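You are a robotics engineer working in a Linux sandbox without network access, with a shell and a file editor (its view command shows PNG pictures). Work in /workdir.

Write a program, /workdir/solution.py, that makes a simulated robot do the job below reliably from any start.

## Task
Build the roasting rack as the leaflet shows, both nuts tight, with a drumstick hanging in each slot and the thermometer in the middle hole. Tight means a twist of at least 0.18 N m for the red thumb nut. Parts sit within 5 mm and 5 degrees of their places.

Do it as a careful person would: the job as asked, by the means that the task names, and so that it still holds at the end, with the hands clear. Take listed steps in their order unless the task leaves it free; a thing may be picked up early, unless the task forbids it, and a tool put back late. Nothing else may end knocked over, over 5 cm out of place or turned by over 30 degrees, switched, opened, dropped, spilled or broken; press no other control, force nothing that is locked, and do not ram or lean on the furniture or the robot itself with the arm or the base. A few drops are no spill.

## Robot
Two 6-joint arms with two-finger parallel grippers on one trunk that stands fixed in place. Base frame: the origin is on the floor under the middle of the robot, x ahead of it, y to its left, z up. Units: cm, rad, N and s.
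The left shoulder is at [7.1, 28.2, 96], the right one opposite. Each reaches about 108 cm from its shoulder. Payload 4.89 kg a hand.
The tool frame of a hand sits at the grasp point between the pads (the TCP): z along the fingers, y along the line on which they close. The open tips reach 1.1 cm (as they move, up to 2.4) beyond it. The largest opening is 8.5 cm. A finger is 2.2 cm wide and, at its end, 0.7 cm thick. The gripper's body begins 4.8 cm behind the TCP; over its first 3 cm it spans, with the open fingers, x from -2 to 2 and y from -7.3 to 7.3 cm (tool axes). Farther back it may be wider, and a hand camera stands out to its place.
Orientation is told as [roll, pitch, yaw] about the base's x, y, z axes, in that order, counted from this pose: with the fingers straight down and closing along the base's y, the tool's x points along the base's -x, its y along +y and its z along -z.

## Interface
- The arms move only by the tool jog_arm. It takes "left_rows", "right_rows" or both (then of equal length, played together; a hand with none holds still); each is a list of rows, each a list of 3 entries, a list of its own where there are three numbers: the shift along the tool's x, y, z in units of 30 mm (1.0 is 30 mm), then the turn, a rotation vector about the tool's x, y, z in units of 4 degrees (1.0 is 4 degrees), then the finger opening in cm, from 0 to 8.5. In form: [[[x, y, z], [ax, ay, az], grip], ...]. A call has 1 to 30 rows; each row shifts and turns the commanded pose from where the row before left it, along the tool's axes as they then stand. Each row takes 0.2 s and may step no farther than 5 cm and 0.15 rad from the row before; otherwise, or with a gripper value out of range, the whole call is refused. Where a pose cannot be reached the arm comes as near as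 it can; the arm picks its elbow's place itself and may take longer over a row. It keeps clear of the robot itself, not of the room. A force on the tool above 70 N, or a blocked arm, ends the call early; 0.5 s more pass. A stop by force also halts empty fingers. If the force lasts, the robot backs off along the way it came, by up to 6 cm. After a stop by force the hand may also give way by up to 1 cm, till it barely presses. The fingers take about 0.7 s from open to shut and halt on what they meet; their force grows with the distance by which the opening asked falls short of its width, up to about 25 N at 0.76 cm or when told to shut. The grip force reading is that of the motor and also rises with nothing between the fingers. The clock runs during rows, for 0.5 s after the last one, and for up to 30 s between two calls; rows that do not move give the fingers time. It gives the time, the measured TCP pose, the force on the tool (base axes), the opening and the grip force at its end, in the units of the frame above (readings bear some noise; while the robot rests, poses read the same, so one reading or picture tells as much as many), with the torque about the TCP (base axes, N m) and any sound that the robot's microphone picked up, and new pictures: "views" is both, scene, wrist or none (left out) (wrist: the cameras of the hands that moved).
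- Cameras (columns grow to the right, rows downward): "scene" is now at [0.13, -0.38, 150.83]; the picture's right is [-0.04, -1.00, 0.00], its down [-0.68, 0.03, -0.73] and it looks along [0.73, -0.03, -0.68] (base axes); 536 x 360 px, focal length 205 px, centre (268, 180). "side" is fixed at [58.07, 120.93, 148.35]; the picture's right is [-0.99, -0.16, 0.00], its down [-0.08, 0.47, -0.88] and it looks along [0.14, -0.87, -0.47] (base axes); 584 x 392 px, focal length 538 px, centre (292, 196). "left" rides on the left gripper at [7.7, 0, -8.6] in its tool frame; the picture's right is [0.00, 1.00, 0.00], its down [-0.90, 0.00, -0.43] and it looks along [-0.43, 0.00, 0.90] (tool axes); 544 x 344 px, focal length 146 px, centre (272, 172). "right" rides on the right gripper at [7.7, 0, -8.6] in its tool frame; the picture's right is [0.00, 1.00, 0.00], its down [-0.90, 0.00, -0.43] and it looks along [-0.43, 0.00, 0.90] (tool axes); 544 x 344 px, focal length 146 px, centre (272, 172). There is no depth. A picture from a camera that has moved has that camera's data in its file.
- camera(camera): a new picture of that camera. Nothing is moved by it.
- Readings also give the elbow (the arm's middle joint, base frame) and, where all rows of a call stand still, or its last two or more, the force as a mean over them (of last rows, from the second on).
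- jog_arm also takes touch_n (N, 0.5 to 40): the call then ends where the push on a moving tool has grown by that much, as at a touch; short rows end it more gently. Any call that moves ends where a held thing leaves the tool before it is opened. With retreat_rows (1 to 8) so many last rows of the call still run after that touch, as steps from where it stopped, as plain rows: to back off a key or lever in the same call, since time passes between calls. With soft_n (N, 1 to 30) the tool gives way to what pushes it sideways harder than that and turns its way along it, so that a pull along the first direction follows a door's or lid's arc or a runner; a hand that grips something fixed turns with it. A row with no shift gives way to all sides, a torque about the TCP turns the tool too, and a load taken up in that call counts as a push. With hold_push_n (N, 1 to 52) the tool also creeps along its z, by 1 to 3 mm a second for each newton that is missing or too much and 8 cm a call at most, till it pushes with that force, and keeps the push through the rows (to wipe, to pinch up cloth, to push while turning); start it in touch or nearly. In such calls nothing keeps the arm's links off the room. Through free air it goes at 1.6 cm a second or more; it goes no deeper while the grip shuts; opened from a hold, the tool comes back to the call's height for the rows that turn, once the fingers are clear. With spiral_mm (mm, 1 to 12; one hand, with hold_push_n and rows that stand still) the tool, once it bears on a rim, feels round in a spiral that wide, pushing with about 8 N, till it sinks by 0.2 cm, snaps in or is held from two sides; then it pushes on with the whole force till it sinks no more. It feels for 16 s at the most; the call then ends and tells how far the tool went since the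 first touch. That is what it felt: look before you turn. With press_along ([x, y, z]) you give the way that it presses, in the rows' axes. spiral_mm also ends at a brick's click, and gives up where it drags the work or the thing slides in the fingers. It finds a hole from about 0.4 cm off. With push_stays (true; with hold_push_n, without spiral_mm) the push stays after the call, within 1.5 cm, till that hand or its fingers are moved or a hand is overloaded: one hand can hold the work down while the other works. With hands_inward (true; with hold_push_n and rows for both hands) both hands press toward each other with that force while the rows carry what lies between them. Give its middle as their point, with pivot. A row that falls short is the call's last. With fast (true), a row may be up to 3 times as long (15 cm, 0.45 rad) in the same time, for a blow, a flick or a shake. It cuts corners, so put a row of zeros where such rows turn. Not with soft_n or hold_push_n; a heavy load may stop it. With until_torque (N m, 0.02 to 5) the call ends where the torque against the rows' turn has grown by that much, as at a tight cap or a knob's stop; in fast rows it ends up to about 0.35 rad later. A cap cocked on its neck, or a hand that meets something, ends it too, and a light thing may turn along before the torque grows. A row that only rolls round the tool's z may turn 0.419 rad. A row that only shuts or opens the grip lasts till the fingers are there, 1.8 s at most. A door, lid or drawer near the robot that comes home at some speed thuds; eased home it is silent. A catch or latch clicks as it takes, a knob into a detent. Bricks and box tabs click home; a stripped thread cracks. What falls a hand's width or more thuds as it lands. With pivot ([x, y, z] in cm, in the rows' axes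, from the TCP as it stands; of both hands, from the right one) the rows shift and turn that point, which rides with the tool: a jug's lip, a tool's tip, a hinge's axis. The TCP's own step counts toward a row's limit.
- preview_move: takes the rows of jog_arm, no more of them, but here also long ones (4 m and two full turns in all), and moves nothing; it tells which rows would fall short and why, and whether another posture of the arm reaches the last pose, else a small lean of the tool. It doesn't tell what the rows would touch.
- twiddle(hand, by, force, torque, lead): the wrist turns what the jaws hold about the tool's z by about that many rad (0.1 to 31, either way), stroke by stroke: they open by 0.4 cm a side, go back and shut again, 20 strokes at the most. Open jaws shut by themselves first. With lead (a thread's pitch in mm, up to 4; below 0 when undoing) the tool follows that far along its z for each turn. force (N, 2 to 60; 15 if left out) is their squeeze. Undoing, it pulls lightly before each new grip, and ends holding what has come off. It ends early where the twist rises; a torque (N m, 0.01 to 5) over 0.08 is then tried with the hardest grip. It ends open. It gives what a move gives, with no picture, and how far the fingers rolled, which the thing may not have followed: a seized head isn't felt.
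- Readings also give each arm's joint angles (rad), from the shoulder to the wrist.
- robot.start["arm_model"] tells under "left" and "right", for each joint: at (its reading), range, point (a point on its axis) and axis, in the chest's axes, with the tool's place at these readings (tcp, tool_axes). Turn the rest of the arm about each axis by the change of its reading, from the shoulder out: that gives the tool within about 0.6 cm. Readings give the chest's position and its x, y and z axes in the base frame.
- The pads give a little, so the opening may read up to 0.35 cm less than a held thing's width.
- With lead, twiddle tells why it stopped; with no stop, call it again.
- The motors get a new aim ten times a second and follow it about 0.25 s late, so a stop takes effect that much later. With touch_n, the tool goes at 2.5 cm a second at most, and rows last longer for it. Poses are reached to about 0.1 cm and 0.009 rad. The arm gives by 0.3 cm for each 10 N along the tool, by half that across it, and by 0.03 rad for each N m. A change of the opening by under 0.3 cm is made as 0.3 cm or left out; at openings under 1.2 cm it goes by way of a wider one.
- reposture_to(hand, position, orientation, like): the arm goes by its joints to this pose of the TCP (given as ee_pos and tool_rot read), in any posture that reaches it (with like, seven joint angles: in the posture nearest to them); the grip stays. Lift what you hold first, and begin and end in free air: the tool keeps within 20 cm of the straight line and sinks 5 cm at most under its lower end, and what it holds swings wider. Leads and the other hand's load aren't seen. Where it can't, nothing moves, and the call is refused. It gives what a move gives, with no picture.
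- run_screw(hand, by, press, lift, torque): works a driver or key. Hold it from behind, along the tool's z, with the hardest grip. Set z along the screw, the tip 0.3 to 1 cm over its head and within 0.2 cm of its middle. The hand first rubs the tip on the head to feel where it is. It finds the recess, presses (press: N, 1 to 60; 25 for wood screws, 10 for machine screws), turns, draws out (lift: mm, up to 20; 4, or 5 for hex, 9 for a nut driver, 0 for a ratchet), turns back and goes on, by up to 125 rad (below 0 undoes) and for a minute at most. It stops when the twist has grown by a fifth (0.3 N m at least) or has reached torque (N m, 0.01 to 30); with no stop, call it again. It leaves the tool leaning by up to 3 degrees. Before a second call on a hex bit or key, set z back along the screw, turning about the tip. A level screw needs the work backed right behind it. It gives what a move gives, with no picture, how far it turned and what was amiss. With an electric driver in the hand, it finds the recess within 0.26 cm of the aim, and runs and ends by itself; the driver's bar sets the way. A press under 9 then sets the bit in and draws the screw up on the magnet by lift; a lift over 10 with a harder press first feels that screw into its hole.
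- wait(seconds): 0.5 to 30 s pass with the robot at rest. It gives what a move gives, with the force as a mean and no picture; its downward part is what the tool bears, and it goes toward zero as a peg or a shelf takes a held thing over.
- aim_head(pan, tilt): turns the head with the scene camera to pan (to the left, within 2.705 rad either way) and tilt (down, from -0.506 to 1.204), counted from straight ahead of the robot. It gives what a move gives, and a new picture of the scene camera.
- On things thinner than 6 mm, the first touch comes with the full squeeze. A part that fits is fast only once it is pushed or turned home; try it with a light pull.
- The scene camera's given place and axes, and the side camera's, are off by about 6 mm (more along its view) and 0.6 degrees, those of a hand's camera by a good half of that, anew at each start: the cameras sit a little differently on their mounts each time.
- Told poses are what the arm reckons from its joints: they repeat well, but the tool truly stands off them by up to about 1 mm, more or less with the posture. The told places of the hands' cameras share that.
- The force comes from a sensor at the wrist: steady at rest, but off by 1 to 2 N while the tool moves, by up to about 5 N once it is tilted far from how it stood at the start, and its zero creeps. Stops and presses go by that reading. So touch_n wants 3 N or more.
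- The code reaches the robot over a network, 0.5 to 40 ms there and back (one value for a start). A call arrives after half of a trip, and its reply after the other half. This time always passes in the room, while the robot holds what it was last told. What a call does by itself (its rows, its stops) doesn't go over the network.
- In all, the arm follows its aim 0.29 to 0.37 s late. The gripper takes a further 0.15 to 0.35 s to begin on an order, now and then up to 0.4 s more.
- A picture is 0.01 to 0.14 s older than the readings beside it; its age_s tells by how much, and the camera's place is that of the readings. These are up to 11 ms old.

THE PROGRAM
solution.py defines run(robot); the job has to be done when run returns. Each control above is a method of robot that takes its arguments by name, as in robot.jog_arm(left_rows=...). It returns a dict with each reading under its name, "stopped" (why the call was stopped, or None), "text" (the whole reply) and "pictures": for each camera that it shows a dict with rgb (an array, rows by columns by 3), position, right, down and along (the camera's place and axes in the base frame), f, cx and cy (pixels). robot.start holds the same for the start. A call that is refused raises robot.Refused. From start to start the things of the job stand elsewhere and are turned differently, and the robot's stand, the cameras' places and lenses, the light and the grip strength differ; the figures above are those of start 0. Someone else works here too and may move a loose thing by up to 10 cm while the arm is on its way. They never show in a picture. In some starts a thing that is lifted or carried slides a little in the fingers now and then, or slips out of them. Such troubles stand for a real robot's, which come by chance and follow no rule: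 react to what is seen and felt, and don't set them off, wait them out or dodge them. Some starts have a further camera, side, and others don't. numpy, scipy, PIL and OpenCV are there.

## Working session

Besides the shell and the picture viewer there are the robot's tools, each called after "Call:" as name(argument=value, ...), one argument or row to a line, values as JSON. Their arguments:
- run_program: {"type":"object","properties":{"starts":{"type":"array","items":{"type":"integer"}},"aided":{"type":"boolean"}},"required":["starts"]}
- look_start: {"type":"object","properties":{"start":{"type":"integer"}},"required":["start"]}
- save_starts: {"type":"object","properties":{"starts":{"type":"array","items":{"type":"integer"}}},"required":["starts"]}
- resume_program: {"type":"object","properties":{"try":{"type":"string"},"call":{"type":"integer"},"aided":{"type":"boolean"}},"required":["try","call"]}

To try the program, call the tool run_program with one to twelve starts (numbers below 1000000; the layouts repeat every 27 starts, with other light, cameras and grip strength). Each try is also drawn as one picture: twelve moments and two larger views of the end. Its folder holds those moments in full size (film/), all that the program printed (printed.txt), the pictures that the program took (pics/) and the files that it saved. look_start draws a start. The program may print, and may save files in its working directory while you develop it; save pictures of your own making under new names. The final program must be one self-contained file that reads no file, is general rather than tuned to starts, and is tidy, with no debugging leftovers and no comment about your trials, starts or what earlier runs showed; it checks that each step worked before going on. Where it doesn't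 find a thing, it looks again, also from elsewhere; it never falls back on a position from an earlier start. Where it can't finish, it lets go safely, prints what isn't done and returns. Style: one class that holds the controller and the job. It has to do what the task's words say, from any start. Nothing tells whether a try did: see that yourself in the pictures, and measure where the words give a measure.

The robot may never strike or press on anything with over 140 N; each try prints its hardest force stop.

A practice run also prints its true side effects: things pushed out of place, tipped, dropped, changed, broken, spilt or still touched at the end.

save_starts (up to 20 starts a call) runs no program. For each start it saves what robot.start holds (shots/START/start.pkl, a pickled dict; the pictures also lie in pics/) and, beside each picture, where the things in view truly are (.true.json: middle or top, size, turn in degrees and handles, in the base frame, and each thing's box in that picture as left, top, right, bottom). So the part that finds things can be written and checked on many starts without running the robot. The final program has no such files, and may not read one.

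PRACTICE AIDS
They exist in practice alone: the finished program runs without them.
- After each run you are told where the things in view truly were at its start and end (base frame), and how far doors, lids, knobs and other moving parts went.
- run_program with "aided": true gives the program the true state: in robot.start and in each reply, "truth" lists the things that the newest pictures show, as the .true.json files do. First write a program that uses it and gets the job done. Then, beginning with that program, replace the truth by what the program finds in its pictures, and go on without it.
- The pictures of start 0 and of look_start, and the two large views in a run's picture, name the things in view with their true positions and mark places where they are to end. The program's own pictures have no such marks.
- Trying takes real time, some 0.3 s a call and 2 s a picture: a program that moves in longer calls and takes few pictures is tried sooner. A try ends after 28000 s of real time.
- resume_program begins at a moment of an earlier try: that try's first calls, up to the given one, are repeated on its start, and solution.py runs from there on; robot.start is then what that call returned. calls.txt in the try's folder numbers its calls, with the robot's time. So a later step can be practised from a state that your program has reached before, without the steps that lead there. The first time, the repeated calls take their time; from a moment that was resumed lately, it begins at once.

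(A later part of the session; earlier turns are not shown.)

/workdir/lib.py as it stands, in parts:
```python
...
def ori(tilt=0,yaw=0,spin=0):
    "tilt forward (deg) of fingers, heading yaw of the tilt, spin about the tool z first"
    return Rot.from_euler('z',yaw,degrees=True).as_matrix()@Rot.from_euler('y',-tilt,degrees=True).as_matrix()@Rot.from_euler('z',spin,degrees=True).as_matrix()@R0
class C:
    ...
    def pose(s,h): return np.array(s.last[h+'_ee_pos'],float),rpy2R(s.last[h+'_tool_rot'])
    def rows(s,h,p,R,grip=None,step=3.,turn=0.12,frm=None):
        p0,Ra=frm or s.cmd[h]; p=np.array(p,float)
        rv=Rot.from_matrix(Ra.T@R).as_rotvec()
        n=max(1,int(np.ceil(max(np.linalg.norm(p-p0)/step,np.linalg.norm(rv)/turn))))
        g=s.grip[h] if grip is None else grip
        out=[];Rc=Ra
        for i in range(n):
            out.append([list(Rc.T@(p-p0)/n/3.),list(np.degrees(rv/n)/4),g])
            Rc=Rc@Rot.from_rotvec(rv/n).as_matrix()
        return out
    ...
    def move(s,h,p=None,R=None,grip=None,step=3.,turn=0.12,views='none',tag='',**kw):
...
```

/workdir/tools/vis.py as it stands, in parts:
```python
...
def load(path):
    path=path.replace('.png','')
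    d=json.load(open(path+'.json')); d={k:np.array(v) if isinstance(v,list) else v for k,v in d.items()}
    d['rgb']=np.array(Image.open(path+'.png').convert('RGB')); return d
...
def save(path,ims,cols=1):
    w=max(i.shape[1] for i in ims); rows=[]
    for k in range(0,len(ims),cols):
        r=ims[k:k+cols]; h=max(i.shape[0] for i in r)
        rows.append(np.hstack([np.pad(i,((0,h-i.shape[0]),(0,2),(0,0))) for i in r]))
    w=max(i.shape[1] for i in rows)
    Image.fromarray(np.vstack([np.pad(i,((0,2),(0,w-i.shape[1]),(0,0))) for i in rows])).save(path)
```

```bash
cd /workdir; for s in 106 ; do echo == $s; grep -v 'look\|as much as was' runs/014_start$s/out.txt | grep 'HAND\|STOP' | cut -c1-130; done; for s in 100 101 102 103 104 105 107 108 109 110 111; do echo == $s $(grep 'HAND drum0' runs/014_start$s/out.txt | sed 's/.*gap//; s/\[.*/;/'); done; grep -A3 'nut moved' runs/014_start104/out.txt | cut -c1-130; tail -30 runs/014_start107/out.txt | grep -i 'row\|reach' | cut -c1-250
```

```text
== 106
HAND post0 t 11.1 [1.13 0.03 0.73] -91.0 0 gap 1.35 32.2 [75.5, 27.5, 84.6]
   STOP stopped in row 17 (left hand): the held thing left the tool; the commanded pose is now the measured one
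HAND postLOST t 19.0 [ 9.13 31.17 -0.27] -90.0 0 gap 0.0 22.6 [75.5, 34.5, 84.6]
HAND post0 t 30.9 [1.16 0.04 0.77] -91.0 0 gap 1.35 31.7 [75.5, 34.5, 84.6]
HAND post1 t 37.2 [ 1.1  -0.01  0.76] -91.0 0 gap 1.35 31.9 [75.5, 34.4, 90.6]
HAND rail0 t 59.5 [1.5  0.04 3.  ] -90.0 0 gap 4.24 31.5 [102.2, -4.0, 77.0]
HAND rail1 t 67.1 [1.51 0.04 2.96] -90.0 0 gap 4.24 31.8 [102.1, -4.0, 95.0]
   STOP stopped in row 1 (right hand): the held thing left the tool; the commanded pose is now the measured one
HAND drum0 t 90.3 [-3.07 -0.07  0.58] -90.0 90 gap 4.73 1.8 [92.0, -44.0, 77.9]
HAND drum1 t 100.3 [-3.13 -0.07  0.6 ] -90.0 90 gap 4.08 2.5 [92.2, -44.1, 93.7]
HAND drum0 t 114.0 [-2.92  0.01  0.43] -90.0 90 gap 4.08 3.0 [92.0, -37.4, 77.9]
HAND drum1 t 124.1 [-2.99 -0.06  0.44] -90.0 90 gap 4.08 2.7 [92.1, -37.4, 93.9]
HAND drum0 t 137.3 [-2.89 -0.02  0.4 ] -90.0 90 gap 4.08 3.3 [92.0, -30.8, 77.9]
HAND drum1 t 147.4 [-2.95 -0.04  0.36] -90.0 90 gap 4.08 2.9 [92.0, -30.8, 93.9]
HAND nut0 t 168.8 [ 0.15 -0.03  1.91] -22.0 0 gap 2.39 31.7 [72.2, 0.2, 76.2]
   STOP stopped in row 12 (left hand): the held thing left the tool; the commanded pose is now the measured one
HAND nutLOST t 174.1 [ 0.15  0.22 18.57] -11.0 0 gap 0.0 25.4 [72.2, 0.5, 76.2]
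HAND thermo0 t 189.3 [ 2.51 -0.01  4.67] -90.0 0 gap 4.16 31.3 [75.5, -42.5, 80.1]
HAND thermo1 t 203.6 [ 2.39 -0.04  4.64] -90.0 0 gap 4.16 31.9 [75.6, -42.4, 98.2]
== 100 4.05 3.8 ; 4.05 3.2 ; 4.05 3.2 ;
== 101 3.92 24.8 ; 4.09 3.6 ; 4.09 3.2 ;
== 102 4.09 3.9 ; 4.09 3.8 ; 4.09 3.4 ;
== 103 4.07 4.0 ; 4.07 3.3 ; 4.07 2.9 ;
== 104 4.09 2.9 ; 4.09 2.6 ; 4.09 2.9 ;
== 105 4.09 3.0 ; 4.09 2.8 ; 4.09 2.5 ;
== 107 4.08 3.1 ; 4.08 2.6 ; 4.08 2.8 ;
== 108 4.06 2.6 ; 4.06 2.7 ; 4.13 2.3 ;
== 109 4.05 3.6 ; 4.05 4.0 ; 4.05 4.0 ;
== 110 4.03 4.2 ; 4.03 4.3 ; 4.21 0.1 ;
== 111 4.08 3.9 ; 4.08 3.5 ; 4.08 2.9 ;
nut moved [ 1.3 -6.   0. ]
HAND nut0 t 178.2 [-1.08 -3.06  1.43] -15.0 47 gap 0.0 19.0 [72.1, -19.7, 76.5]
HAND nut1 t 188.9 [-1.04 -3.05 23.43] -15.0 47 gap 0.0 18.8 [72.1, -19.7, 76.5]
HAND look t 206.8 [-0.17 -0.06  5.97] 73.0 0 gap 4.53 0.1 [71.2, -25.6, 76.2]
nut moved [0. 0. 0.]
HAND nut0 t 211.1 [-0.19  0.04  1.87] 72.0 0 gap 2.48 22.7 [71.2, -25.5, 76.2]
HAND nut1 t 221.8 [-0.25  0.07  1.89] 72.0 0 gap 2.48 22.7 [71.2, -25.5, 98.2]
HAND look t 235.2 [ 6.   -0.13  9.7 ] -90.0 0 gap 5.95 0.0 [70.5, -37.5, 80.1]
right hand out of reach, approached as far as the arm can: row 9 (row 9: joint 3 at its end (1 is at the shoulder); short by 1.5 cm and 0.0 rad)
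```

View /workdir/runs/014_start106/film.png

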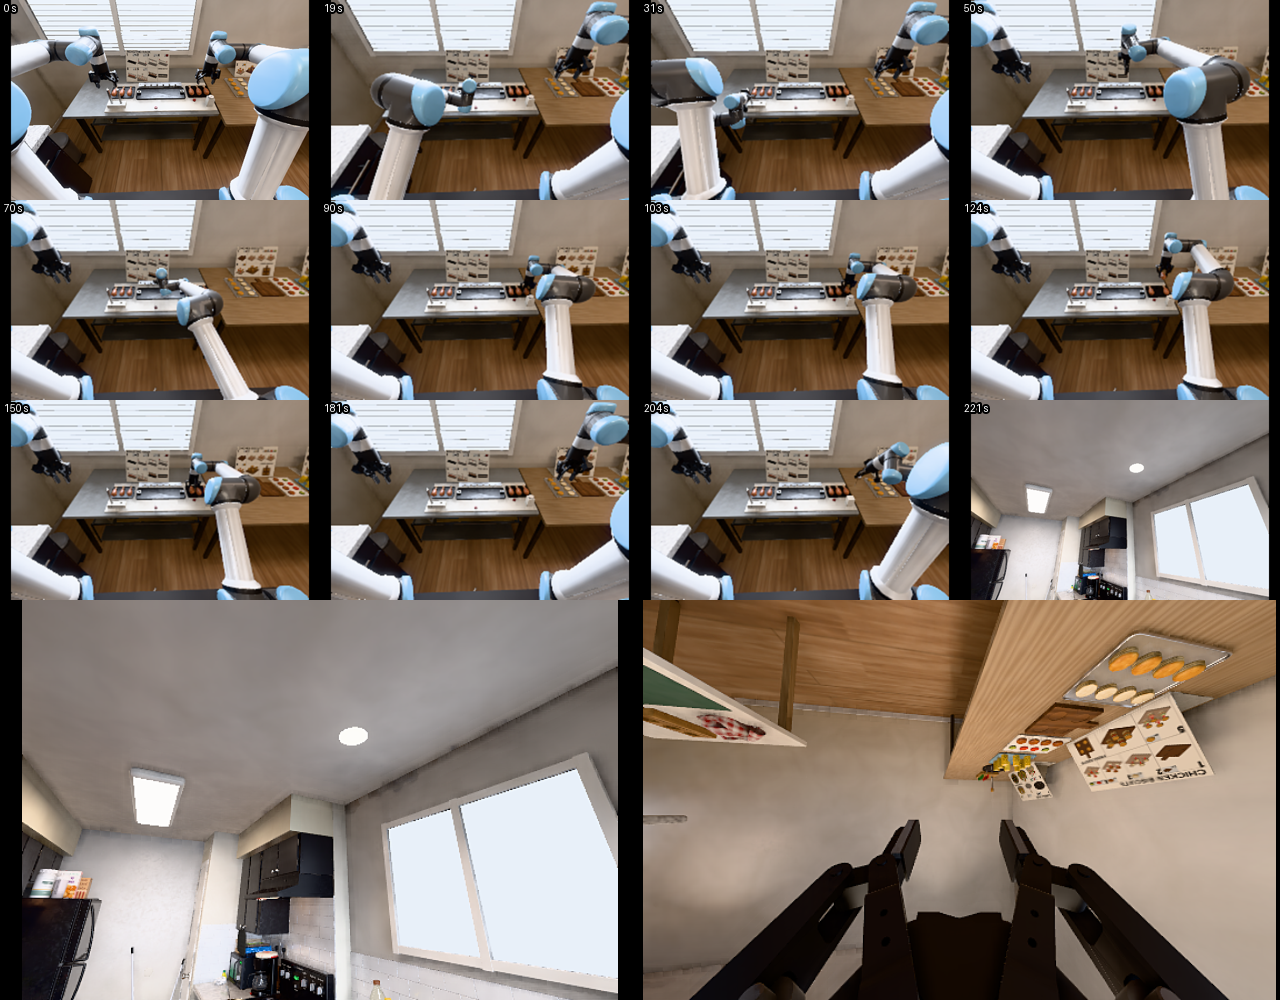

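```bash
cd /workdir
grep -n 'camera' runs/012_start3/calls.txt | awk '{printf "%s:%s ", $1,$2}' | sed 's/[0-9]*:\([0-9]*\):/\1:/g' | cut -c1-900; grep 'HAND drum0' runs/014_start101/out.txt
cat > solution.py <<'E'
import sys,os
sys.path.insert(0,'/workdir')
from lib import *
import io,contextlib
def run(robot):
    c=C(robot); c.show=lambda *a:None; h='left'; X,Y=84.5,6
    def st(name):
        r=robot.camera(camera=h); p,R=c.pose(h)
        return min([t for t in r['truth'] if name in t['name']],key=lambda t:np.linalg.norm(np.array(t['centre'])-p))
    t=st('post'); p,R=c.pose(h); R=ori(55); print(t['centre'])
    P=p+[X-.27-t['centre'][0],Y-18.6-t['centre'][1],88.3-t['centre'][2]]
    for d in ((.2,0),(-.2,0),(0,.2),(0,-.2),(.35,0),(-.35,0),(0,.35),(0,-.35),(.25,.25),(.5,0),(-.5,0),(0,.5),(0,-.5)):
        with contextlib.redirect_stdout(io.StringIO()):
            c.move(h,P+[*d,0],R); f0=np.array(c.last[h+'_wrist_force']); c.move(h,P+[*d,-3],R,step=.2,touch_n=6); l=c.last; z=c.pose(h)[0][2]-P[2]
            c.move(h,P+[*d,0],R); t=st('post')
        print(d,'sank %.2f'%z,np.round(l[h+'_wrist_force']-f0,1),l[h+'_torque'],bool(l['stopped']),np.round(t['centre']-c.pose(h)[0],2),t['tilt'])
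E
```

```text
3:4.3 4:4.3 5:4.3 7:7.2 9:9.4 11:11.5 13:14.7 16:20.9 20:30.2 22:32.8 24:36.3 28:44.5 30:46.6 32:48.8 34:51.9 37:58.2 40:62.2 42:64.7 44:68.3 48:75.8 50:77.6 53:80.6 55:82.5 58:87.8 63:93.5 66:100.0 68:101.7 71:104.7 73:106.7 76:110.5 81:115.9 86:127.5 88:129.5 90:130.6 93:135.3 96:140.2 98:142.5 101:147.2 104:149.6 109:162.1 111:163.2 114:166.7 116:169.1 118:171.2 121:174.5 126:345.1 132:355.9 136:361.5 141:369.9 146:379.3 150:385.9 154:391.3 159:399.5 164:409.1 168:415.4 172:421.2 177:428.8 182:438.5 187:447.5 191:452.9 196:461.4 201:471.2 205:477.8 209:483.5 214:491.5 219:501.2 223:507.6 227:513.5 232:521.3 237:530.7 241:538.6 243:540.8 246:546.1 248:548.0 252:554.0 255:556.4 258:558.8 
HAND drum0 t 97.0 [-3.03  0.    0.65] -90.0 90 gap 3.92 24.8 [87.0, -44.0, 77.9]
HAND drum0 t 110.0 [-2.9   0.03  0.45] -90.0 90 gap 4.09 3.6 [87.0, -37.4, 77.9]
HAND drum0 t 134.6 [-2.92  0.01  0.45] -90.0 90 gap 4.09 3.2 [87.0, -30.8, 77.9]
```

Call:
resume_program(
  try="runs/012_start3",
  call=58,
  aided=true,
)

```text
start 3: the program ran to its end; ended at 154 s after 47 calls; force stops 0; side effects: leg post1 is still touched; picture: runs/015_start3/film.png
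truly, at the start (base frame, cm): rack post middle [70.5, 44.5, 84.6], turned -90.0 degrees; rack post middle [70.5, 37.5, 84.6], turned -90.0 degrees; slotted rail middle [97.0, 6.0, 77.0], turned -90.0 degrees; spiced drumstick middle [87.0, 46.0, 77.9], turned -90.0 degrees; spiced drumstick middle [87.0, 39.4, 77.9], turned -90.0 degrees; spiced drumstick middle [87.0, 32.8, 77.9], turned -90.0 degrees; spiced drumstick middle [87.0, -20.8, 77.9], turned -90.0 degrees; spiced drumstick middle [87.0, -27.4, 77.9], turned -90.0 degrees; spiced drumstick middle [87.0, -34.0, 77.9], turned -90.0 degrees; oven thermometer middle [70.5, -32.5, 80.1], turned -90.0 degrees; red thumb nut middle [73.8, -9.7, 76.2], turned 166.0 degrees; red thumb nut middle [66.4, -9.8, 76.2], turned 142.0 degrees; ribbed meat tray middle [87.0, 39.4, 76.3], turned -90.0 degrees; ribbed meat tray middle [87.0, -27.4, 76.3], turned -90.0 degrees
truly, at the end (base frame, cm): rack post middle [70.5, 44.5, 84.6], turned -90.0 degrees; rack post middle [84.4, -12.3, 84.6], turned -90.0 degrees; slotted rail middle [97.1, 6.0, 77.0], turned -90.0 degrees; spiced drumstick middle [87.0, 46.0, 77.9], turned -90.0 degrees; spiced drumstick middle [87.0, 39.4, 77.9], turned -90.0 degrees; spiced drumstick middle [87.0, 32.8, 77.9], turned -90.0 degrees; spiced drumstick middle [87.0, -20.8, 77.9], turned -90.0 degrees; spiced drumstick middle [87.0, -27.4, 77.9], turned -90.0 degrees; spiced drumstick middle [87.0, -34.0, 77.9], turned -90.0 degrees; oven thermometer middle [70.5, -32.5, 80.1], turned -90.0 degrees; red thumb nut middle [73.8, -9.7, 76.2], turned 166.0 degrees; red thumb nut middle [66.4, -9.8, 76.2], turned 142.0 degrees; ribbed meat tray middle [87.0, -27.4, 76.3], turned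 -90.0 degrees; drip pan middle [84.5, 6.1, 77.2], turned -90.0 degrees; white prep board middle [83.0, 6.0, 78.4], turned -90.0 degrees; rack leaflet middle [116.5, 6.7, 87.3], turned -95.0 degrees
[84.2, -12.7, 89.6]
(0.2, 0) sank -2.83 [ 0.2  0.4 -0.3] [-0.02, 0.01, -0.08] False [-0.14  0.02 -5.06] 0
(-0.2, 0) sank -2.77 [0.4 0.3 0.8] [-0.05, 0.06, -0.15] False [ 0.24  0.04 -5.14] 0
(0, 0.2) sank -2.67 [0.4 0.5 1.3] [-0.07, 0.08, -0.16] False [ 0.04 -0.07 -5.23] 1
(0, -0.2) sank -2.52 [-0.2  1.9  1.2] [0.07, 0.01, -0.06] False [-0.03  0.08 -5.32] 1
(0.35, 0) sank -2.47 [0.  0.  0.9] [0.01, 0.05, -0.04] False [-0.26  0.01 -5.46] 0
(-0.35, 0) sank -2.44 [-0.7 -0.3  0. ] [-0.05, 0.02, -0.12] False [ 0.47  0.   -5.55] 0
(0, 0.35) sank -2.29 [ 1.  -0.5  2.6] [-0.07, 0.11, -0.12] False [ 0.09 -0.11 -5.6 ] 1
(0, -0.35) sank -2.05 [0.4 0.1 2.5] [0.08, 0.0, -0.07] False [ 0.06  0.1  -5.7 ] 1
(0.25, 0.25) sank -2.06 [ 1.3 -0.8  1.2] [-0.12, -0.07, -0.18] False [ 0.   -0.12 -5.78] 1
(0.5, 0) sank -2.07 [-0.5 -0.3 -0.1] [-0.03, -0.02, -0.13] False [-0.27  0.   -5.87] 0
(-0.5, 0) sank -1.95 [ 0.1 -0.3  0.4] [-0.04, 0.05, -0.12] False [ 0.7  -0.02 -5.95] 1
```

```bash
cd /workdir; python - <<'E'
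s=open('lib.py').read()
s=s.replace("p0,Ra=frm or s.cmd[h]","p0,Ra=frm or s.pose(h)")
open('lib.py','w').write(s)
s=open('solution.py').read()
s=s.replace("X,Y=84.5,6","X,Y=84.5,6; c.grip[h]=0")
open('solution.py','w').write(s)
E
```

```text
(no output)
```

Call:
resume_program(
  try="runs/012_start3",
  call=58,
  aided=true,
)

```text
start 3: the program ran to its end; ended at 137 s after 53 calls; force stops 0; side effects: leg post1 is still touched; picture: runs/016_start3/film.png
truly, at the start (base frame, cm): rack post middle [70.5, 44.5, 84.6], turned -90.0 degrees; rack post middle [70.5, 37.5, 84.6], turned -90.0 degrees; slotted rail middle [97.0, 6.0, 77.0], turned -90.0 degrees; spiced drumstick middle [87.0, 46.0, 77.9], turned -90.0 degrees; spiced drumstick middle [87.0, 39.4, 77.9], turned -90.0 degrees; spiced drumstick middle [87.0, 32.8, 77.9], turned -90.0 degrees; spiced drumstick middle [87.0, -20.8, 77.9], turned -90.0 degrees; spiced drumstick middle [87.0, -27.4, 77.9], turned -90.0 degrees; spiced drumstick middle [87.0, -34.0, 77.9], turned -90.0 degrees; oven thermometer middle [70.5, -32.5, 80.1], turned -90.0 degrees; red thumb nut middle [73.8, -9.7, 76.2], turned 166.0 degrees; red thumb nut middle [66.4, -9.8, 76.2], turned 142.0 degrees; ribbed meat tray middle [87.0, 39.4, 76.3], turned -90.0 degrees; ribbed meat tray middle [87.0, -27.4, 76.3], turned -90.0 degrees
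truly, at the end (base frame, cm): rack post middle [70.5, 44.5, 84.6], turned -90.0 degrees; rack post middle [84.2, -13.2, 88.2], turned -90.0 degrees; slotted rail middle [97.0, 6.0, 77.0], turned -90.0 degrees; spiced drumstick middle [87.0, 46.0, 77.9], turned -90.0 degrees; spiced drumstick middle [87.0, 39.4, 77.9], turned -90.0 degrees; spiced drumstick middle [87.0, 32.8, 77.9], turned -90.0 degrees; spiced drumstick middle [87.0, -20.8, 77.9], turned -90.0 degrees; spiced drumstick middle [87.0, -27.4, 77.9], turned -90.0 degrees; spiced drumstick middle [87.0, -34.0, 77.9], turned -90.0 degrees; oven thermometer middle [70.5, -32.5, 80.1], turned -90.0 degrees; red thumb nut middle [73.8, -9.7, 76.2], turned 166.0 degrees; red thumb nut middle [66.4, -9.8, 76.2], turned 142.0 degrees; ribbed meat tray middle [87.0, -27.4, 76.3], turned -90.0 degrees; drip pan middle [84.5, 6.0, 77.2], turned -90.0 degrees; white prep board middle [83.0, 6.0, 78.4], turned -90.0 degrees; rack leaflet middle [116.5, 6.7, 87.3], turned -95.0 degrees
[84.2, -12.7, 89.6]
(0.2, 0) sank -0.87 [-1.9  0.9 -0.6] [-0.06, 0.17, -0.14] True [ 0.07 -0.02 -1.37] 0
(-0.2, 0) sank -0.81 [-0.3  0.6  0.9] [0.02, 0.02, -0.16] True [ 0.08  0.02 -1.37] 0
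(0, 0.2) sank -0.86 [ 0.  -0.4 -0.7] [-0.14, -0.05, -0.19] True [ 0.1   0.03 -1.37] 0
(0, -0.2) sank -0.78 [-0.5  1.8  1.5] [0.16, 0.12, -0.16] True [ 0.07  0.02 -1.35] 1
(0.35, 0) sank -0.45 [0.4 0.2 2.2] [-0.03, -0.02, -0.11] True [ 0.06  0.01 -1.31] 0
(-0.35, 0) sank -0.66 [1.4 0.3 2.1] [-0.01, -0.07, -0.14] True [ 0.05 -0.01 -1.29] 1
(0, 0.35) sank -0.63 [ 1.3 -1.5  1.1] [-0.18, 0.12, -0.1] True [ 0.11 -0.05 -1.32] 0
(0, -0.35) sank -0.45 [ 0.4 -0.2  1.9] [-0.08, -0.02, -0.12] True [ 0.    0.03 -1.31] 0
(0.25, 0.25) sank -0.62 [-0.7 -0.9  1.6] [-0.07, 0.09, -0.06] True [ 0.04  0.02 -1.39] 0
(0.5, 0) sank -0.44 [0.2 0.  1.8] [-0.03, -0.07, -0.15] True [ 0.02 -0.01 -1.33] 0
(-0.5, 0) sank -0.44 [-0.5 -0.3  1.9] [-0.04, 0.0, -0.15] True [ 0.03  0.02 -1.36] 0
(0, 0.5) sank -0.45 [ 0.4 -0.4  1.3] [-0.03, -0.02, -0.12] True [ 0.12  0.04 -1.34] 0
(0, -0.5) sank -0.46 [ 0.8 -0.5  1.9] [-0.04, -0.03, -0.1] True [ 0.05 -0.02 -1.36] 0
```

```bash
cd /workdir; cat > solution.py <<'E'
import sys,os
sys.path.insert(0,'/workdir')
from lib import *
import io,contextlib
def run(robot):
    c=C(robot); c.show=lambda *a:None; h='right'; X,Y=84.5,6; c.grip[h]=0
    def st(name):
        r=robot.camera(camera=h); p,R=c.pose(h)
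        return min([t for t in r['truth'] if name in t['name']],key=lambda t:np.linalg.norm(np.array(t['centre'])-p))
    t=st('nut'); p,R=c.pose(h); R=ori(0); print(t['centre'],st('post')['centre'])
    P=p+[X-.27-t['centre'][0],Y-18.6-t['centre'][1],94.6-t['centre'][2]]
    for d in ((0,0),(.1,0),(.2,0),(-.2,0),(0,.2),(0,-.2),(.3,0),(0,.3),(.45,0),(0,-.45),(.7,0)):
        with contextlib.redirect_stdout(io.StringIO()):
            c.move(h,P+[*d,0],R);c.move(h,P+[*d,0],R); f0=np.array(c.last[h+'_wrist_force']); t0=np.array(c.last[h+'_torque']); c.move(h,P+[*d,-1.5],R,step=.1,touch_n=5); l=c.last; z=c.pose(h)[0]-P
            t=st('nut'); c.move(h,P+[*d,0],R)
        print(d,'sank',np.round(z,2),np.round(l[h+'_wrist_force']-f0,1),np.round(l[h+'_torque']-t0,2),t['centre'],t['tilt'])
    for d in ((.35,0),(0,0)):
        c.move(h,P+[*d,0],R); c.move(h,P+[*d,-.25],R)
        r=c.last=robot.jog_arm(right_rows=[[[0,0,0],[0,0,0],0]]*5,hold_push_n=6,spiral_mm=5); print(r['stopped'],r['text'][-330:],np.round(c.pose(h)[0]-P,2),st('nut')['centre'],st('post')['centre'])
        c.move(h,c.pose(h)[0]+[0,0,.7],R)
    robot.aim_head(pan=2.6,tilt=-.4)
E
```

```text
(no output)
```

Call:
resume_program(
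  try="runs/012_start3",
  call=118,
  aided=true,
)

```text
start 3: the program ran to its end; ended at 276 s after 70 calls; force stops 0; side effects: leg nut1 is still touched; picture: runs/017_start3/film.png
truly, at the start (base frame, cm): rack post middle [70.5, 44.5, 84.6], turned -90.0 degrees; rack post middle [70.5, 37.5, 84.6], turned -90.0 degrees; slotted rail middle [97.0, 6.0, 77.0], turned -90.0 degrees; spiced drumstick middle [87.0, 46.0, 77.9], turned -90.0 degrees; spiced drumstick middle [87.0, 39.4, 77.9], turned -90.0 degrees; spiced drumstick middle [87.0, 32.8, 77.9], turned -90.0 degrees; spiced drumstick middle [87.0, -20.8, 77.9], turned -90.0 degrees; spiced drumstick middle [87.0, -27.4, 77.9], turned -90.0 degrees; spiced drumstick middle [87.0, -34.0, 77.9], turned -90.0 degrees; oven thermometer middle [70.5, -32.5, 80.1], turned -90.0 degrees; red thumb nut middle [73.8, -9.7, 76.2], turned 166.0 degrees; red thumb nut middle [66.4, -9.8, 76.2], turned 142.0 degrees; ribbed meat tray middle [87.0, 39.4, 76.3], turned -90.0 degrees; ribbed meat tray middle [87.0, -27.4, 76.3], turned -90.0 degrees
truly, at the end (base frame, cm): rack post middle [84.1, 24.7, 84.6], turned -91.0 degrees; rack post middle [83.5, -12.5, 84.6], turned -90.0 degrees; slotted rail middle [83.6, 6.0, 92.5], turned -91.0 degrees; spiced drumstick middle [87.0, 46.0, 77.9], turned -90.0 degrees; spiced drumstick middle [87.0, 39.4, 77.9], turned -90.0 degrees; spiced drumstick middle [87.0, 32.8, 77.9], turned -90.0 degrees; spiced drumstick middle [87.0, -20.8, 77.9], turned -90.0 degrees; spiced drumstick middle [87.0, -27.4, 77.9], turned -90.0 degrees; spiced drumstick middle [87.0, -34.0, 77.9], turned -90.0 degrees; oven thermometer middle [70.5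, -32.5, 80.1], turned -90.0 degrees; red thumb nut middle [73.8, -9.7, 76.2], turned 166.0 degrees; red thumb nut middle [83.4, -12.3, 94.4], turned 152.0 degrees; ribbed meat tray middle [87.0, -27.4, 76.3], turned -90.0 degrees; drip pan middle [84.1, 6.1, 77.2], turned -91.0 degrees; white prep board middle [83.0, 6.0, 78.4], turned -90.0 degrees; rack leaflet middle [116.5, 6.7, 87.3], turned -95.0 degrees
[84.3, -12.7, 96.0] [84.2, -12.6, 84.6]
(0, 0) sank [-0.02 -0.02 -0.53] [-0.4  0.5  0.9] [0.03 0.   0.02] [84.2, -12.6, 94.1] 0
(0.1, 0) sank [ 0.05  0.   -0.51] [0.3 0.  3.7] [-0.03 -0.1   0.02] [84.3, -12.6, 94.1] 0
(0.2, 0) sank [ 0.25  0.05 -0.41] [0.2 0.  1.2] [0.01 0.02 0.  ] [84.5, -12.5, 94.2] 0
(-0.2, 0) sank [-0.24  0.   -0.53] [-0.3  0.   1.3] [-0.05 -0.03  0.01] [84.0, -12.5, 94.1] 1
(0, 0.2) sank [-0.01  0.19 -0.52] [0.3 0.6 3.5] [-0.01 -0.08 -0.02] [84.3, -12.4, 94.1] 1
(0, -0.2) sank [-0.04 -0.14 -0.56] [0.1 0.4 1. ] [ 0.1  -0.01  0.01] [84.2, -12.7, 94.1] 0
(0.3, 0) sank [ 0.38  0.   -0.44] [-0.5 -0.2  1.4] [ 0.07 -0.07 -0.04] [84.6, -12.6, 94.2] 0
(0, 0.3) sank [-0.04  0.29 -0.45] [-0.1  0.5  0.4] [-0.06 -0.06  0.03] [84.2, -12.3, 94.2] 0
(0.45, 0) sank [ 0.5   0.05 -0.46] [0.5 0.2 0.4] [-0.05  0.06  0.03] [84.7, -12.5, 94.2] 1
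(0, -0.45) sank [ 0.04 -0.46 -0.42] [ 0.1 -0.4  1.1] [0.05 0.01 0.03] [84.3, -13.0, 94.2] 0
(0.7, 0) sank [ 0.73 -0.03 -0.45] [-0.1  0.   1.2] [-0.03  0.03 -0.01] [85.0, -12.6, 94.2] 1
None 38, 1.639, 1.576, 0.202]
right_elbow: [38.41, -34.72, 122.49]
right joints allow a turn about the tool's z of: [2.793, -3.142]
the right tool went since the first touch: [-0.36, -0.04, -0.15]
chest position: [-0.01, -0.0, 95.99]
chest axes: [[1.0, 0.0, 0.0002], [0.0, 1.0, 0.0], [-0.0002, 0.0, 1.0]]
head pan, tilt: [0.113, 0.775] [-0.03 -0.01 -0.61] [84.2, -12.6, 94.1] [84.2, -12.6, 84.6]
None , 0.0, 0.784, 1.672, 1.58, 0.213]
right_elbow: [37.79, -34.71, 123.21]
right joints allow a turn about the tool's z of: [2.793, -3.142]
the right tool went since the first touch: [-0.47, 0.07, -0.11]
chest position: [-0.0, -0.0, 95.99]
chest axes: [[1.0, 0.0, 0.0], [0.0, 1.0, 0.0], [0.0, 0.0, 1.0]]
head pan, tilt: [0.113, 0.775] [-0.51  0.08 -0.71] [83.7, -12.5, 94.1] [84.0, -12.5, 84.6]
```

```bash
cd /workdir; cat > solution.py <<'E'
import sys,os
sys.path.insert(0,'/workdir')
from lib import *
import io,contextlib
def run(robot):
    c=C(robot); c.show=lambda *a:None; h='right'; X,Y=84.5,6; c.grip[h]=0
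    def st(name):
        r=robot.camera(camera=h); p,R=c.pose(h)
        return min([t for t in r['truth'] if name in t['name']],key=lambda t:np.linalg.norm(np.array(t['centre'])-p))
    t=st('nut'); p,R=c.pose(h); R=ori(0)
    P=p+[X-.27-t['centre'][0],Y-18.6-t['centre'][1],94.6-t['centre'][2]]
    def tw(by,**k):
        r=c.last=robot.twiddle(hand=h,by=by,force=15,torque=.3,lead=1.0); t=st('nut')
        print('TW',r['fingers rolled'],r['stopped'],np.round(c.pose(h)[0]-P,2),r[h+'_wrist_force'],r[h+'_finger_gap'],r[h+'_tool_rot'],t['centre'],t['yaw'],t['tilt'],r['time']); return r
    d=(.22,.22)
    c.move(h,P+[*d,0],R);c.move(h,P+[*d,0],R); c.move(h,P+[*d,-1.5],R,step=.1,touch_n=5); print(np.round(c.pose(h)[0]-P,2),st('nut')['centre'])
    r=tw(3); print(r['text'][-700:]); tw(6)
    robot.aim_head(pan=2.6,tilt=-.4)
E
```

```text
(no output)
```

Call:
resume_program(
  try="runs/012_start3",
  call=118,
  aided=true,
)

```text
start 3: the program ran to its end; ended at 220 s after 10 calls; force stops 0; side effects: leg post1 is still touched; picture: runs/018_start3/film.png
truly, at the start (base frame, cm): rack post middle [70.5, 44.5, 84.6], turned -90.0 degrees; rack post middle [70.5, 37.5, 84.6], turned -90.0 degrees; slotted rail middle [97.0, 6.0, 77.0], turned -90.0 degrees; spiced drumstick middle [87.0, 46.0, 77.9], turned -90.0 degrees; spiced drumstick middle [87.0, 39.4, 77.9], turned -90.0 degrees; spiced drumstick middle [87.0, 32.8, 77.9], turned -90.0 degrees; spiced drumstick middle [87.0, -20.8, 77.9], turned -90.0 degrees; spiced drumstick middle [87.0, -27.4, 77.9], turned -90.0 degrees; spiced drumstick middle [87.0, -34.0, 77.9], turned -90.0 degrees; oven thermometer middle [70.5, -32.5, 80.1], turned -90.0 degrees; red thumb nut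 middle [73.8, -9.7, 76.2], turned 166.0 degrees; red thumb nut middle [66.4, -9.8, 76.2], turned 142.0 degrees; ribbed meat tray middle [87.0, 39.4, 76.3], turned -90.0 degrees; ribbed meat tray middle [87.0, -27.4, 76.3], turned -90.0 degrees
truly, at the end (base frame, cm): rack post middle [84.2, 24.6, 84.6], turned -90.0 degrees; rack post middle [84.2, -12.6, 84.6], turned -90.0 degrees; slotted rail middle [84.0, 6.0, 92.5], turned -90.0 degrees; spiced drumstick middle [87.0, 46.0, 77.9], turned -90.0 degrees; spiced drumstick middle [87.0, 39.4, 77.9], turned -90.0 degrees; spiced drumstick middle [87.0, 32.8, 77.9], turned -90.0 degrees; spiced drumstick middle [87.0, -20.8, 77.9], turned -90.0 degrees; spiced drumstick middle [87.0, -27.4, 77.9], turned -90.0 degrees; spiced drumstick middle [87.0, -34.0, 77.9], turned -90.0 degrees; oven thermometer middle [70.5, -32.5, 80.1], turned -90.0 degrees; red thumb nut middle [73.8, -9.7, 76.2], turned 166.0 degrees; red thumb nut middle [83.6, -8.9, 93.9], turned -48.0 degrees; ribbed meat tray middle [87.0, -27.4, 76.3], turned -90.0 degrees; drip pan middle [84.5, 6.0, 77.2], turned -90.0 degrees; white prep board middle [83.0, 6.0, 78.4], turned -90.0 degrees; rack leaflet middle [116.5, 6.7, 87.3], turned -95.0 degrees
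   STOP stopped in row 9 (right hand): the force on the tool changed by as much as was asked; the commanded pose now lies on the row's line, as far along as the tool got
[ 0.22  0.29 -0.42] [84.4, -12.3, 94.2]
TW 2.443 the grip shut on nothing [ 0.16  0.23 -0.73] [0.0, 0.3, 0.2] 1.52 [-0.009, 0.002, -0.351] [82.8, -11.7, 93.9] 63.0 90 196.4
que: [0.02, 0.11, 0.0]
left_finger_gap: 4.76
left_grasp_force: 0.0
left_joint angles: [-0.333, -0.04, 0.0, 1.585, 1.541, 1.574, -0.335]
left_elbow: [4.59, 40.81, 138.51]
right_ee_pos: [84.3, -12.32, 95.69]
right_tool_rot: [-0.009, 0.002, -0.351]
right_wrist_force: [0.0, 0.3, 0.2]
right_mean force: [0.08, -0.01, 0.17]
right_torque: [-0.03, 0.0, 0.02]
right_finger_gap: 1.52
right_grasp_force: 44.8
right_joint angles: [0.204, 0.915, 0.0, 0.709, 1.616, 1.578, 0.553]
right_elbow: [38.79, -34.49, 121.9]
chest position: [-0.0, -0.0, 95.99]
chest axes: [[1.0, 0.0, 0.0], [0.0, 1.0, 0.0], [0.0, 0.0, 1.0]]
head pan, tilt: [0.113, 0.775]
fingers rolled: 2.443
strokes: 2
stopped: the grip shut on nothing
TW 2.094 the grip shut on nothing [ 0.17  0.21 -1.03] [0.0, -0.2, 0.2] 0.55 [-0.002, 0.005, 0.694] [83.6, -8.9, 93.9] -48.0 90 216.9
```

```bash
cd /workdir
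cat > solution.py <<'E'
import sys,os
sys.path.insert(0,'/workdir')
from lib import *
import io,contextlib
def run(robot):
    c=C(robot); c.show=lambda *a:None; h='left'; X,Y=84.5,6; c.grip[h]=0
    def st(name):
        r=robot.camera(camera=h); p,R=c.pose(h)
        return min([t for t in r['truth'] if name in t['name']],key=lambda t:np.linalg.norm(np.array(t['centre'])-p))
    t=st('rail'); p,R=c.pose(h); print(t['centre'])
    P=p+[X-.42-t['centre'][0],Y-t['centre'][1],94.0-t['centre'][2]]
    for d in ((0,0,0),(.15,0,0),(-.15,0,0),(0,.15,0),(0,-.15,0),(.25,0,0),(-.25,0,0),(0,.25,0),(0,-.25,0),(0,0,.5),(0,0,-.8),(.2,0,.6),(.4,0,0),(0,.4,0),(0,0,0)):
        with contextlib.redirect_stdout(io.StringIO()):
            Q=Rot.from_euler('z',d[2],degrees=True).as_matrix()@R; d2=d[:2]
            c.move(h,P+[*d2,0],Q);c.move(h,P+[*d2,0],Q); l=robot.wait(seconds=.5); f0=np.array(l[h+'_wrist_force']); t0=np.array(l[h+'_torque']); c.move(h,P+[*d2,-1.9],Q,step=.1,touch_n=5); l=robot.wait(seconds=.5); z=c.pose(h)[0]-P
            t=st('rail'); c.move(h,P+[*d2,0],Q)
        print(d,'sank',np.round(z,2),np.round(l[h+'_wrist_force']-f0,1),np.round(l[h+'_torque']-t0,2),t['centre'],t['tilt'])
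    robot.aim_head(pan=2.6,tilt=-.4)
E
```

```text
(no output)
```

Call:
resume_program(
  try="runs/012_start3",
  call=98,
  aided=true,
)

```text
start 3: the program ran to its end; ended at 275 s after 107 calls; force stops 0; side effects: leg rail is still touched; picture: runs/019_start3/film.png
truly, at the start (base frame, cm): rack post middle [70.5, 44.5, 84.6], turned -90.0 degrees; rack post middle [70.5, 37.5, 84.6], turned -90.0 degrees; slotted rail middle [97.0, 6.0, 77.0], turned -90.0 degrees; spiced drumstick middle [87.0, 46.0, 77.9], turned -90.0 degrees; spiced drumstick middle [87.0, 39.4, 77.9], turned -90.0 degrees; spiced drumstick middle [87.0, 32.8, 77.9], turned -90.0 degrees; spiced drumstick middle [87.0, -20.8, 77.9], turned -90.0 degrees; spiced drumstick middle [87.0, -27.4, 77.9], turned -90.0 degrees; spiced drumstick middle [87.0, -34.0, 77.9], turned -90.0 degrees; oven thermometer middle [70.5, -32.5, 80.1], turned -90.0 degrees; red thumb nut middle [73.8, -9.7, 76.2], turned 166.0 degrees; red thumb nut middle [66.4, -9.8, 76.2], turned 142.0 degrees; ribbed meat tray middle [87.0, 39.4, 76.3], turned -90.0 degrees; ribbed meat tray middle [87.0, -27.4, 76.3], turned -90.0 degrees
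truly, at the end (base frame, cm): rack post middle [84.2, 24.6, 84.6], turned -90.0 degrees; rack post middle [84.2, -12.6, 84.6], turned -90.0 degrees; slotted rail middle [84.1, 6.0, 94.3], turned -90.0 degrees; spiced drumstick middle [87.0, 46.0, 77.9], turned -90.0 degrees; spiced drumstick middle [87.0, 39.4, 77.9], turned -90.0 degrees; spiced drumstick middle [87.0, 32.8, 77.9], turned -90.0 degrees; spiced drumstick middle [87.0, -20.8, 77.9], turned -90.0 degrees; spiced drumstick middle [87.0, -27.4, 77.9], turned -90.0 degrees; spiced drumstick middle [87.0, -34.0, 77.9], turned -90.0 degrees; oven thermometer middle [70.5, -32.5, 80.1], turned -90.0 degrees; red thumb nut middle [73.8, -9.7, 76.2], turned 166.0 degrees; red thumb nut middle [66.4, -9.8, 76.2], turned 142.0 degrees; drip pan middle [84.5, 6.0, 77.2], turned -90.0 degrees; white prep board middle [83.0, 6.0, 78.4], turned -90.0 degrees; rack leaflet middle [116.5, 6.7, 87.3], turned -95.0 degrees; ribbed meat tray middle [87.0, -27.4, 76.3], turned -90.0 degrees
[84.1, 6.0, 94.2]
(0, 0, 0) sank [-0.01 -0.01 -1.52] [-0.7 -0.1  3.9] [ 0.07 -0.26  0.03] [84.1, 6.0, 92.5] 0
(0.15, 0, 0) sank [ 0.19 -0.05 -0.99] [0.5 0.1 3.3] [-0.51  0.02  0.05] [84.3, 5.9, 93.1] 2
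(-0.15, 0, 0) sank [-0.14 -0.04 -0.97] [-0.1  0.2  3.3] [-0.52 -0.06 -0.02] [84.0, 6.0, 93.1] 2
(0, 0.15, 0) sank [-0.06  0.17 -1.54] [ 0.7 -0.3  3.3] [ 0.58 -0.07 -0.04] [84.0, 6.2, 92.6] 0
(0, -0.15, 0) sank [-0.04 -0.06 -1.53] [-0.1 -0.3  2.8] [ 0.58 -0.15 -0.03] [84.0, 6.0, 92.6] 0
(0.25, 0, 0) sank [ 0.26  0.05 -0.43] [0.5 0.5 2.8] [ 0.5  -0.06 -0.06] [84.3, 6.1, 93.7] 0
(-0.25, 0, 0) sank [-0.3   0.01 -1.05] [0.1 0.1 3.2] [ 0.43 -0.03 -0.01] [83.8, 6.1, 93.2] 2
(0, 0.25, 0) sank [-0.    0.25 -1.1 ] [0.  0.3 2.6] [-0.57 -0.08 -0.01] [84.1, 6.2, 93.1] 2
(0, -0.25, 0) sank [-0.13 -0.3  -1.14] [-0.1 -0.6  2.8] [ 0.62 -0.11  0.04] [84.0, 5.8, 93.1] 2
(0, 0, 0.5) sank [-0.05  0.   -1.69] [-0.4 -0.2  2.5] [-0.49 -0.1   0.01] [84.0, 6.0, 92.6] 2
(0, 0, -0.8) sank [ 0.01 -0.07 -1.13] [0.5 0.2 2.5] [ 0.51 -0.06 -0.02] [84.1, 6.0, 93.2] 3
(0.2, 0, 0.6) sank [ 0.21 -0.03 -1.19] [0.3 0.7 3.2] [-0.58  0.   -0.04] [84.3, 6.1, 93.1] 2
(0.4, 0, 0) sank [ 0.39  0.01 -0.65] [0.7 0.5 2.7] [ 0.24  0.04 -0.01] [84.5, 6.1, 93.6] 2
(0, 0.4, 0) sank [-0.11  0.47 -0.67] [0. 0. 3.] [ 0.32 -0.09  0.  ] [84.0, 6.5, 93.6] 2
(0, 0, 0) sank [ 0.04  0.03 -1.73] [0.3 0.8 3.1] [ 0.45  0.02 -0.04] [84.1, 6.1, 92.6] 2
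```

```bash
cd /workdir
python - <<'E'
import sys,pickle,numpy as np,cv2
sys.path.insert(0,'tools')
from vis import *
L=pickle.load(open('runs/012_start3/log.pkl','rb'))['log']
def crop(i,l,t,r,b,s): return cv2.resize(L[i]['rgb'][t:b,l:r],None,fx=s,fy=s,interpolation=cv2.INTER_CUBIC)
g=lambda im:(255*(im/255.)**.6).astype(np.uint8)
save('v/a.png',[g(crop(23,230,0,360,130,4)),g(crop(48,370,60,510,150,4)),g(crop(14,200,110,330,240,4)),crop(36,10,135,140,225,4),crop(36,210,135,350,225,4),crop(38,80,115,210,205,4)],3)
E
```

```text
(no output)
```

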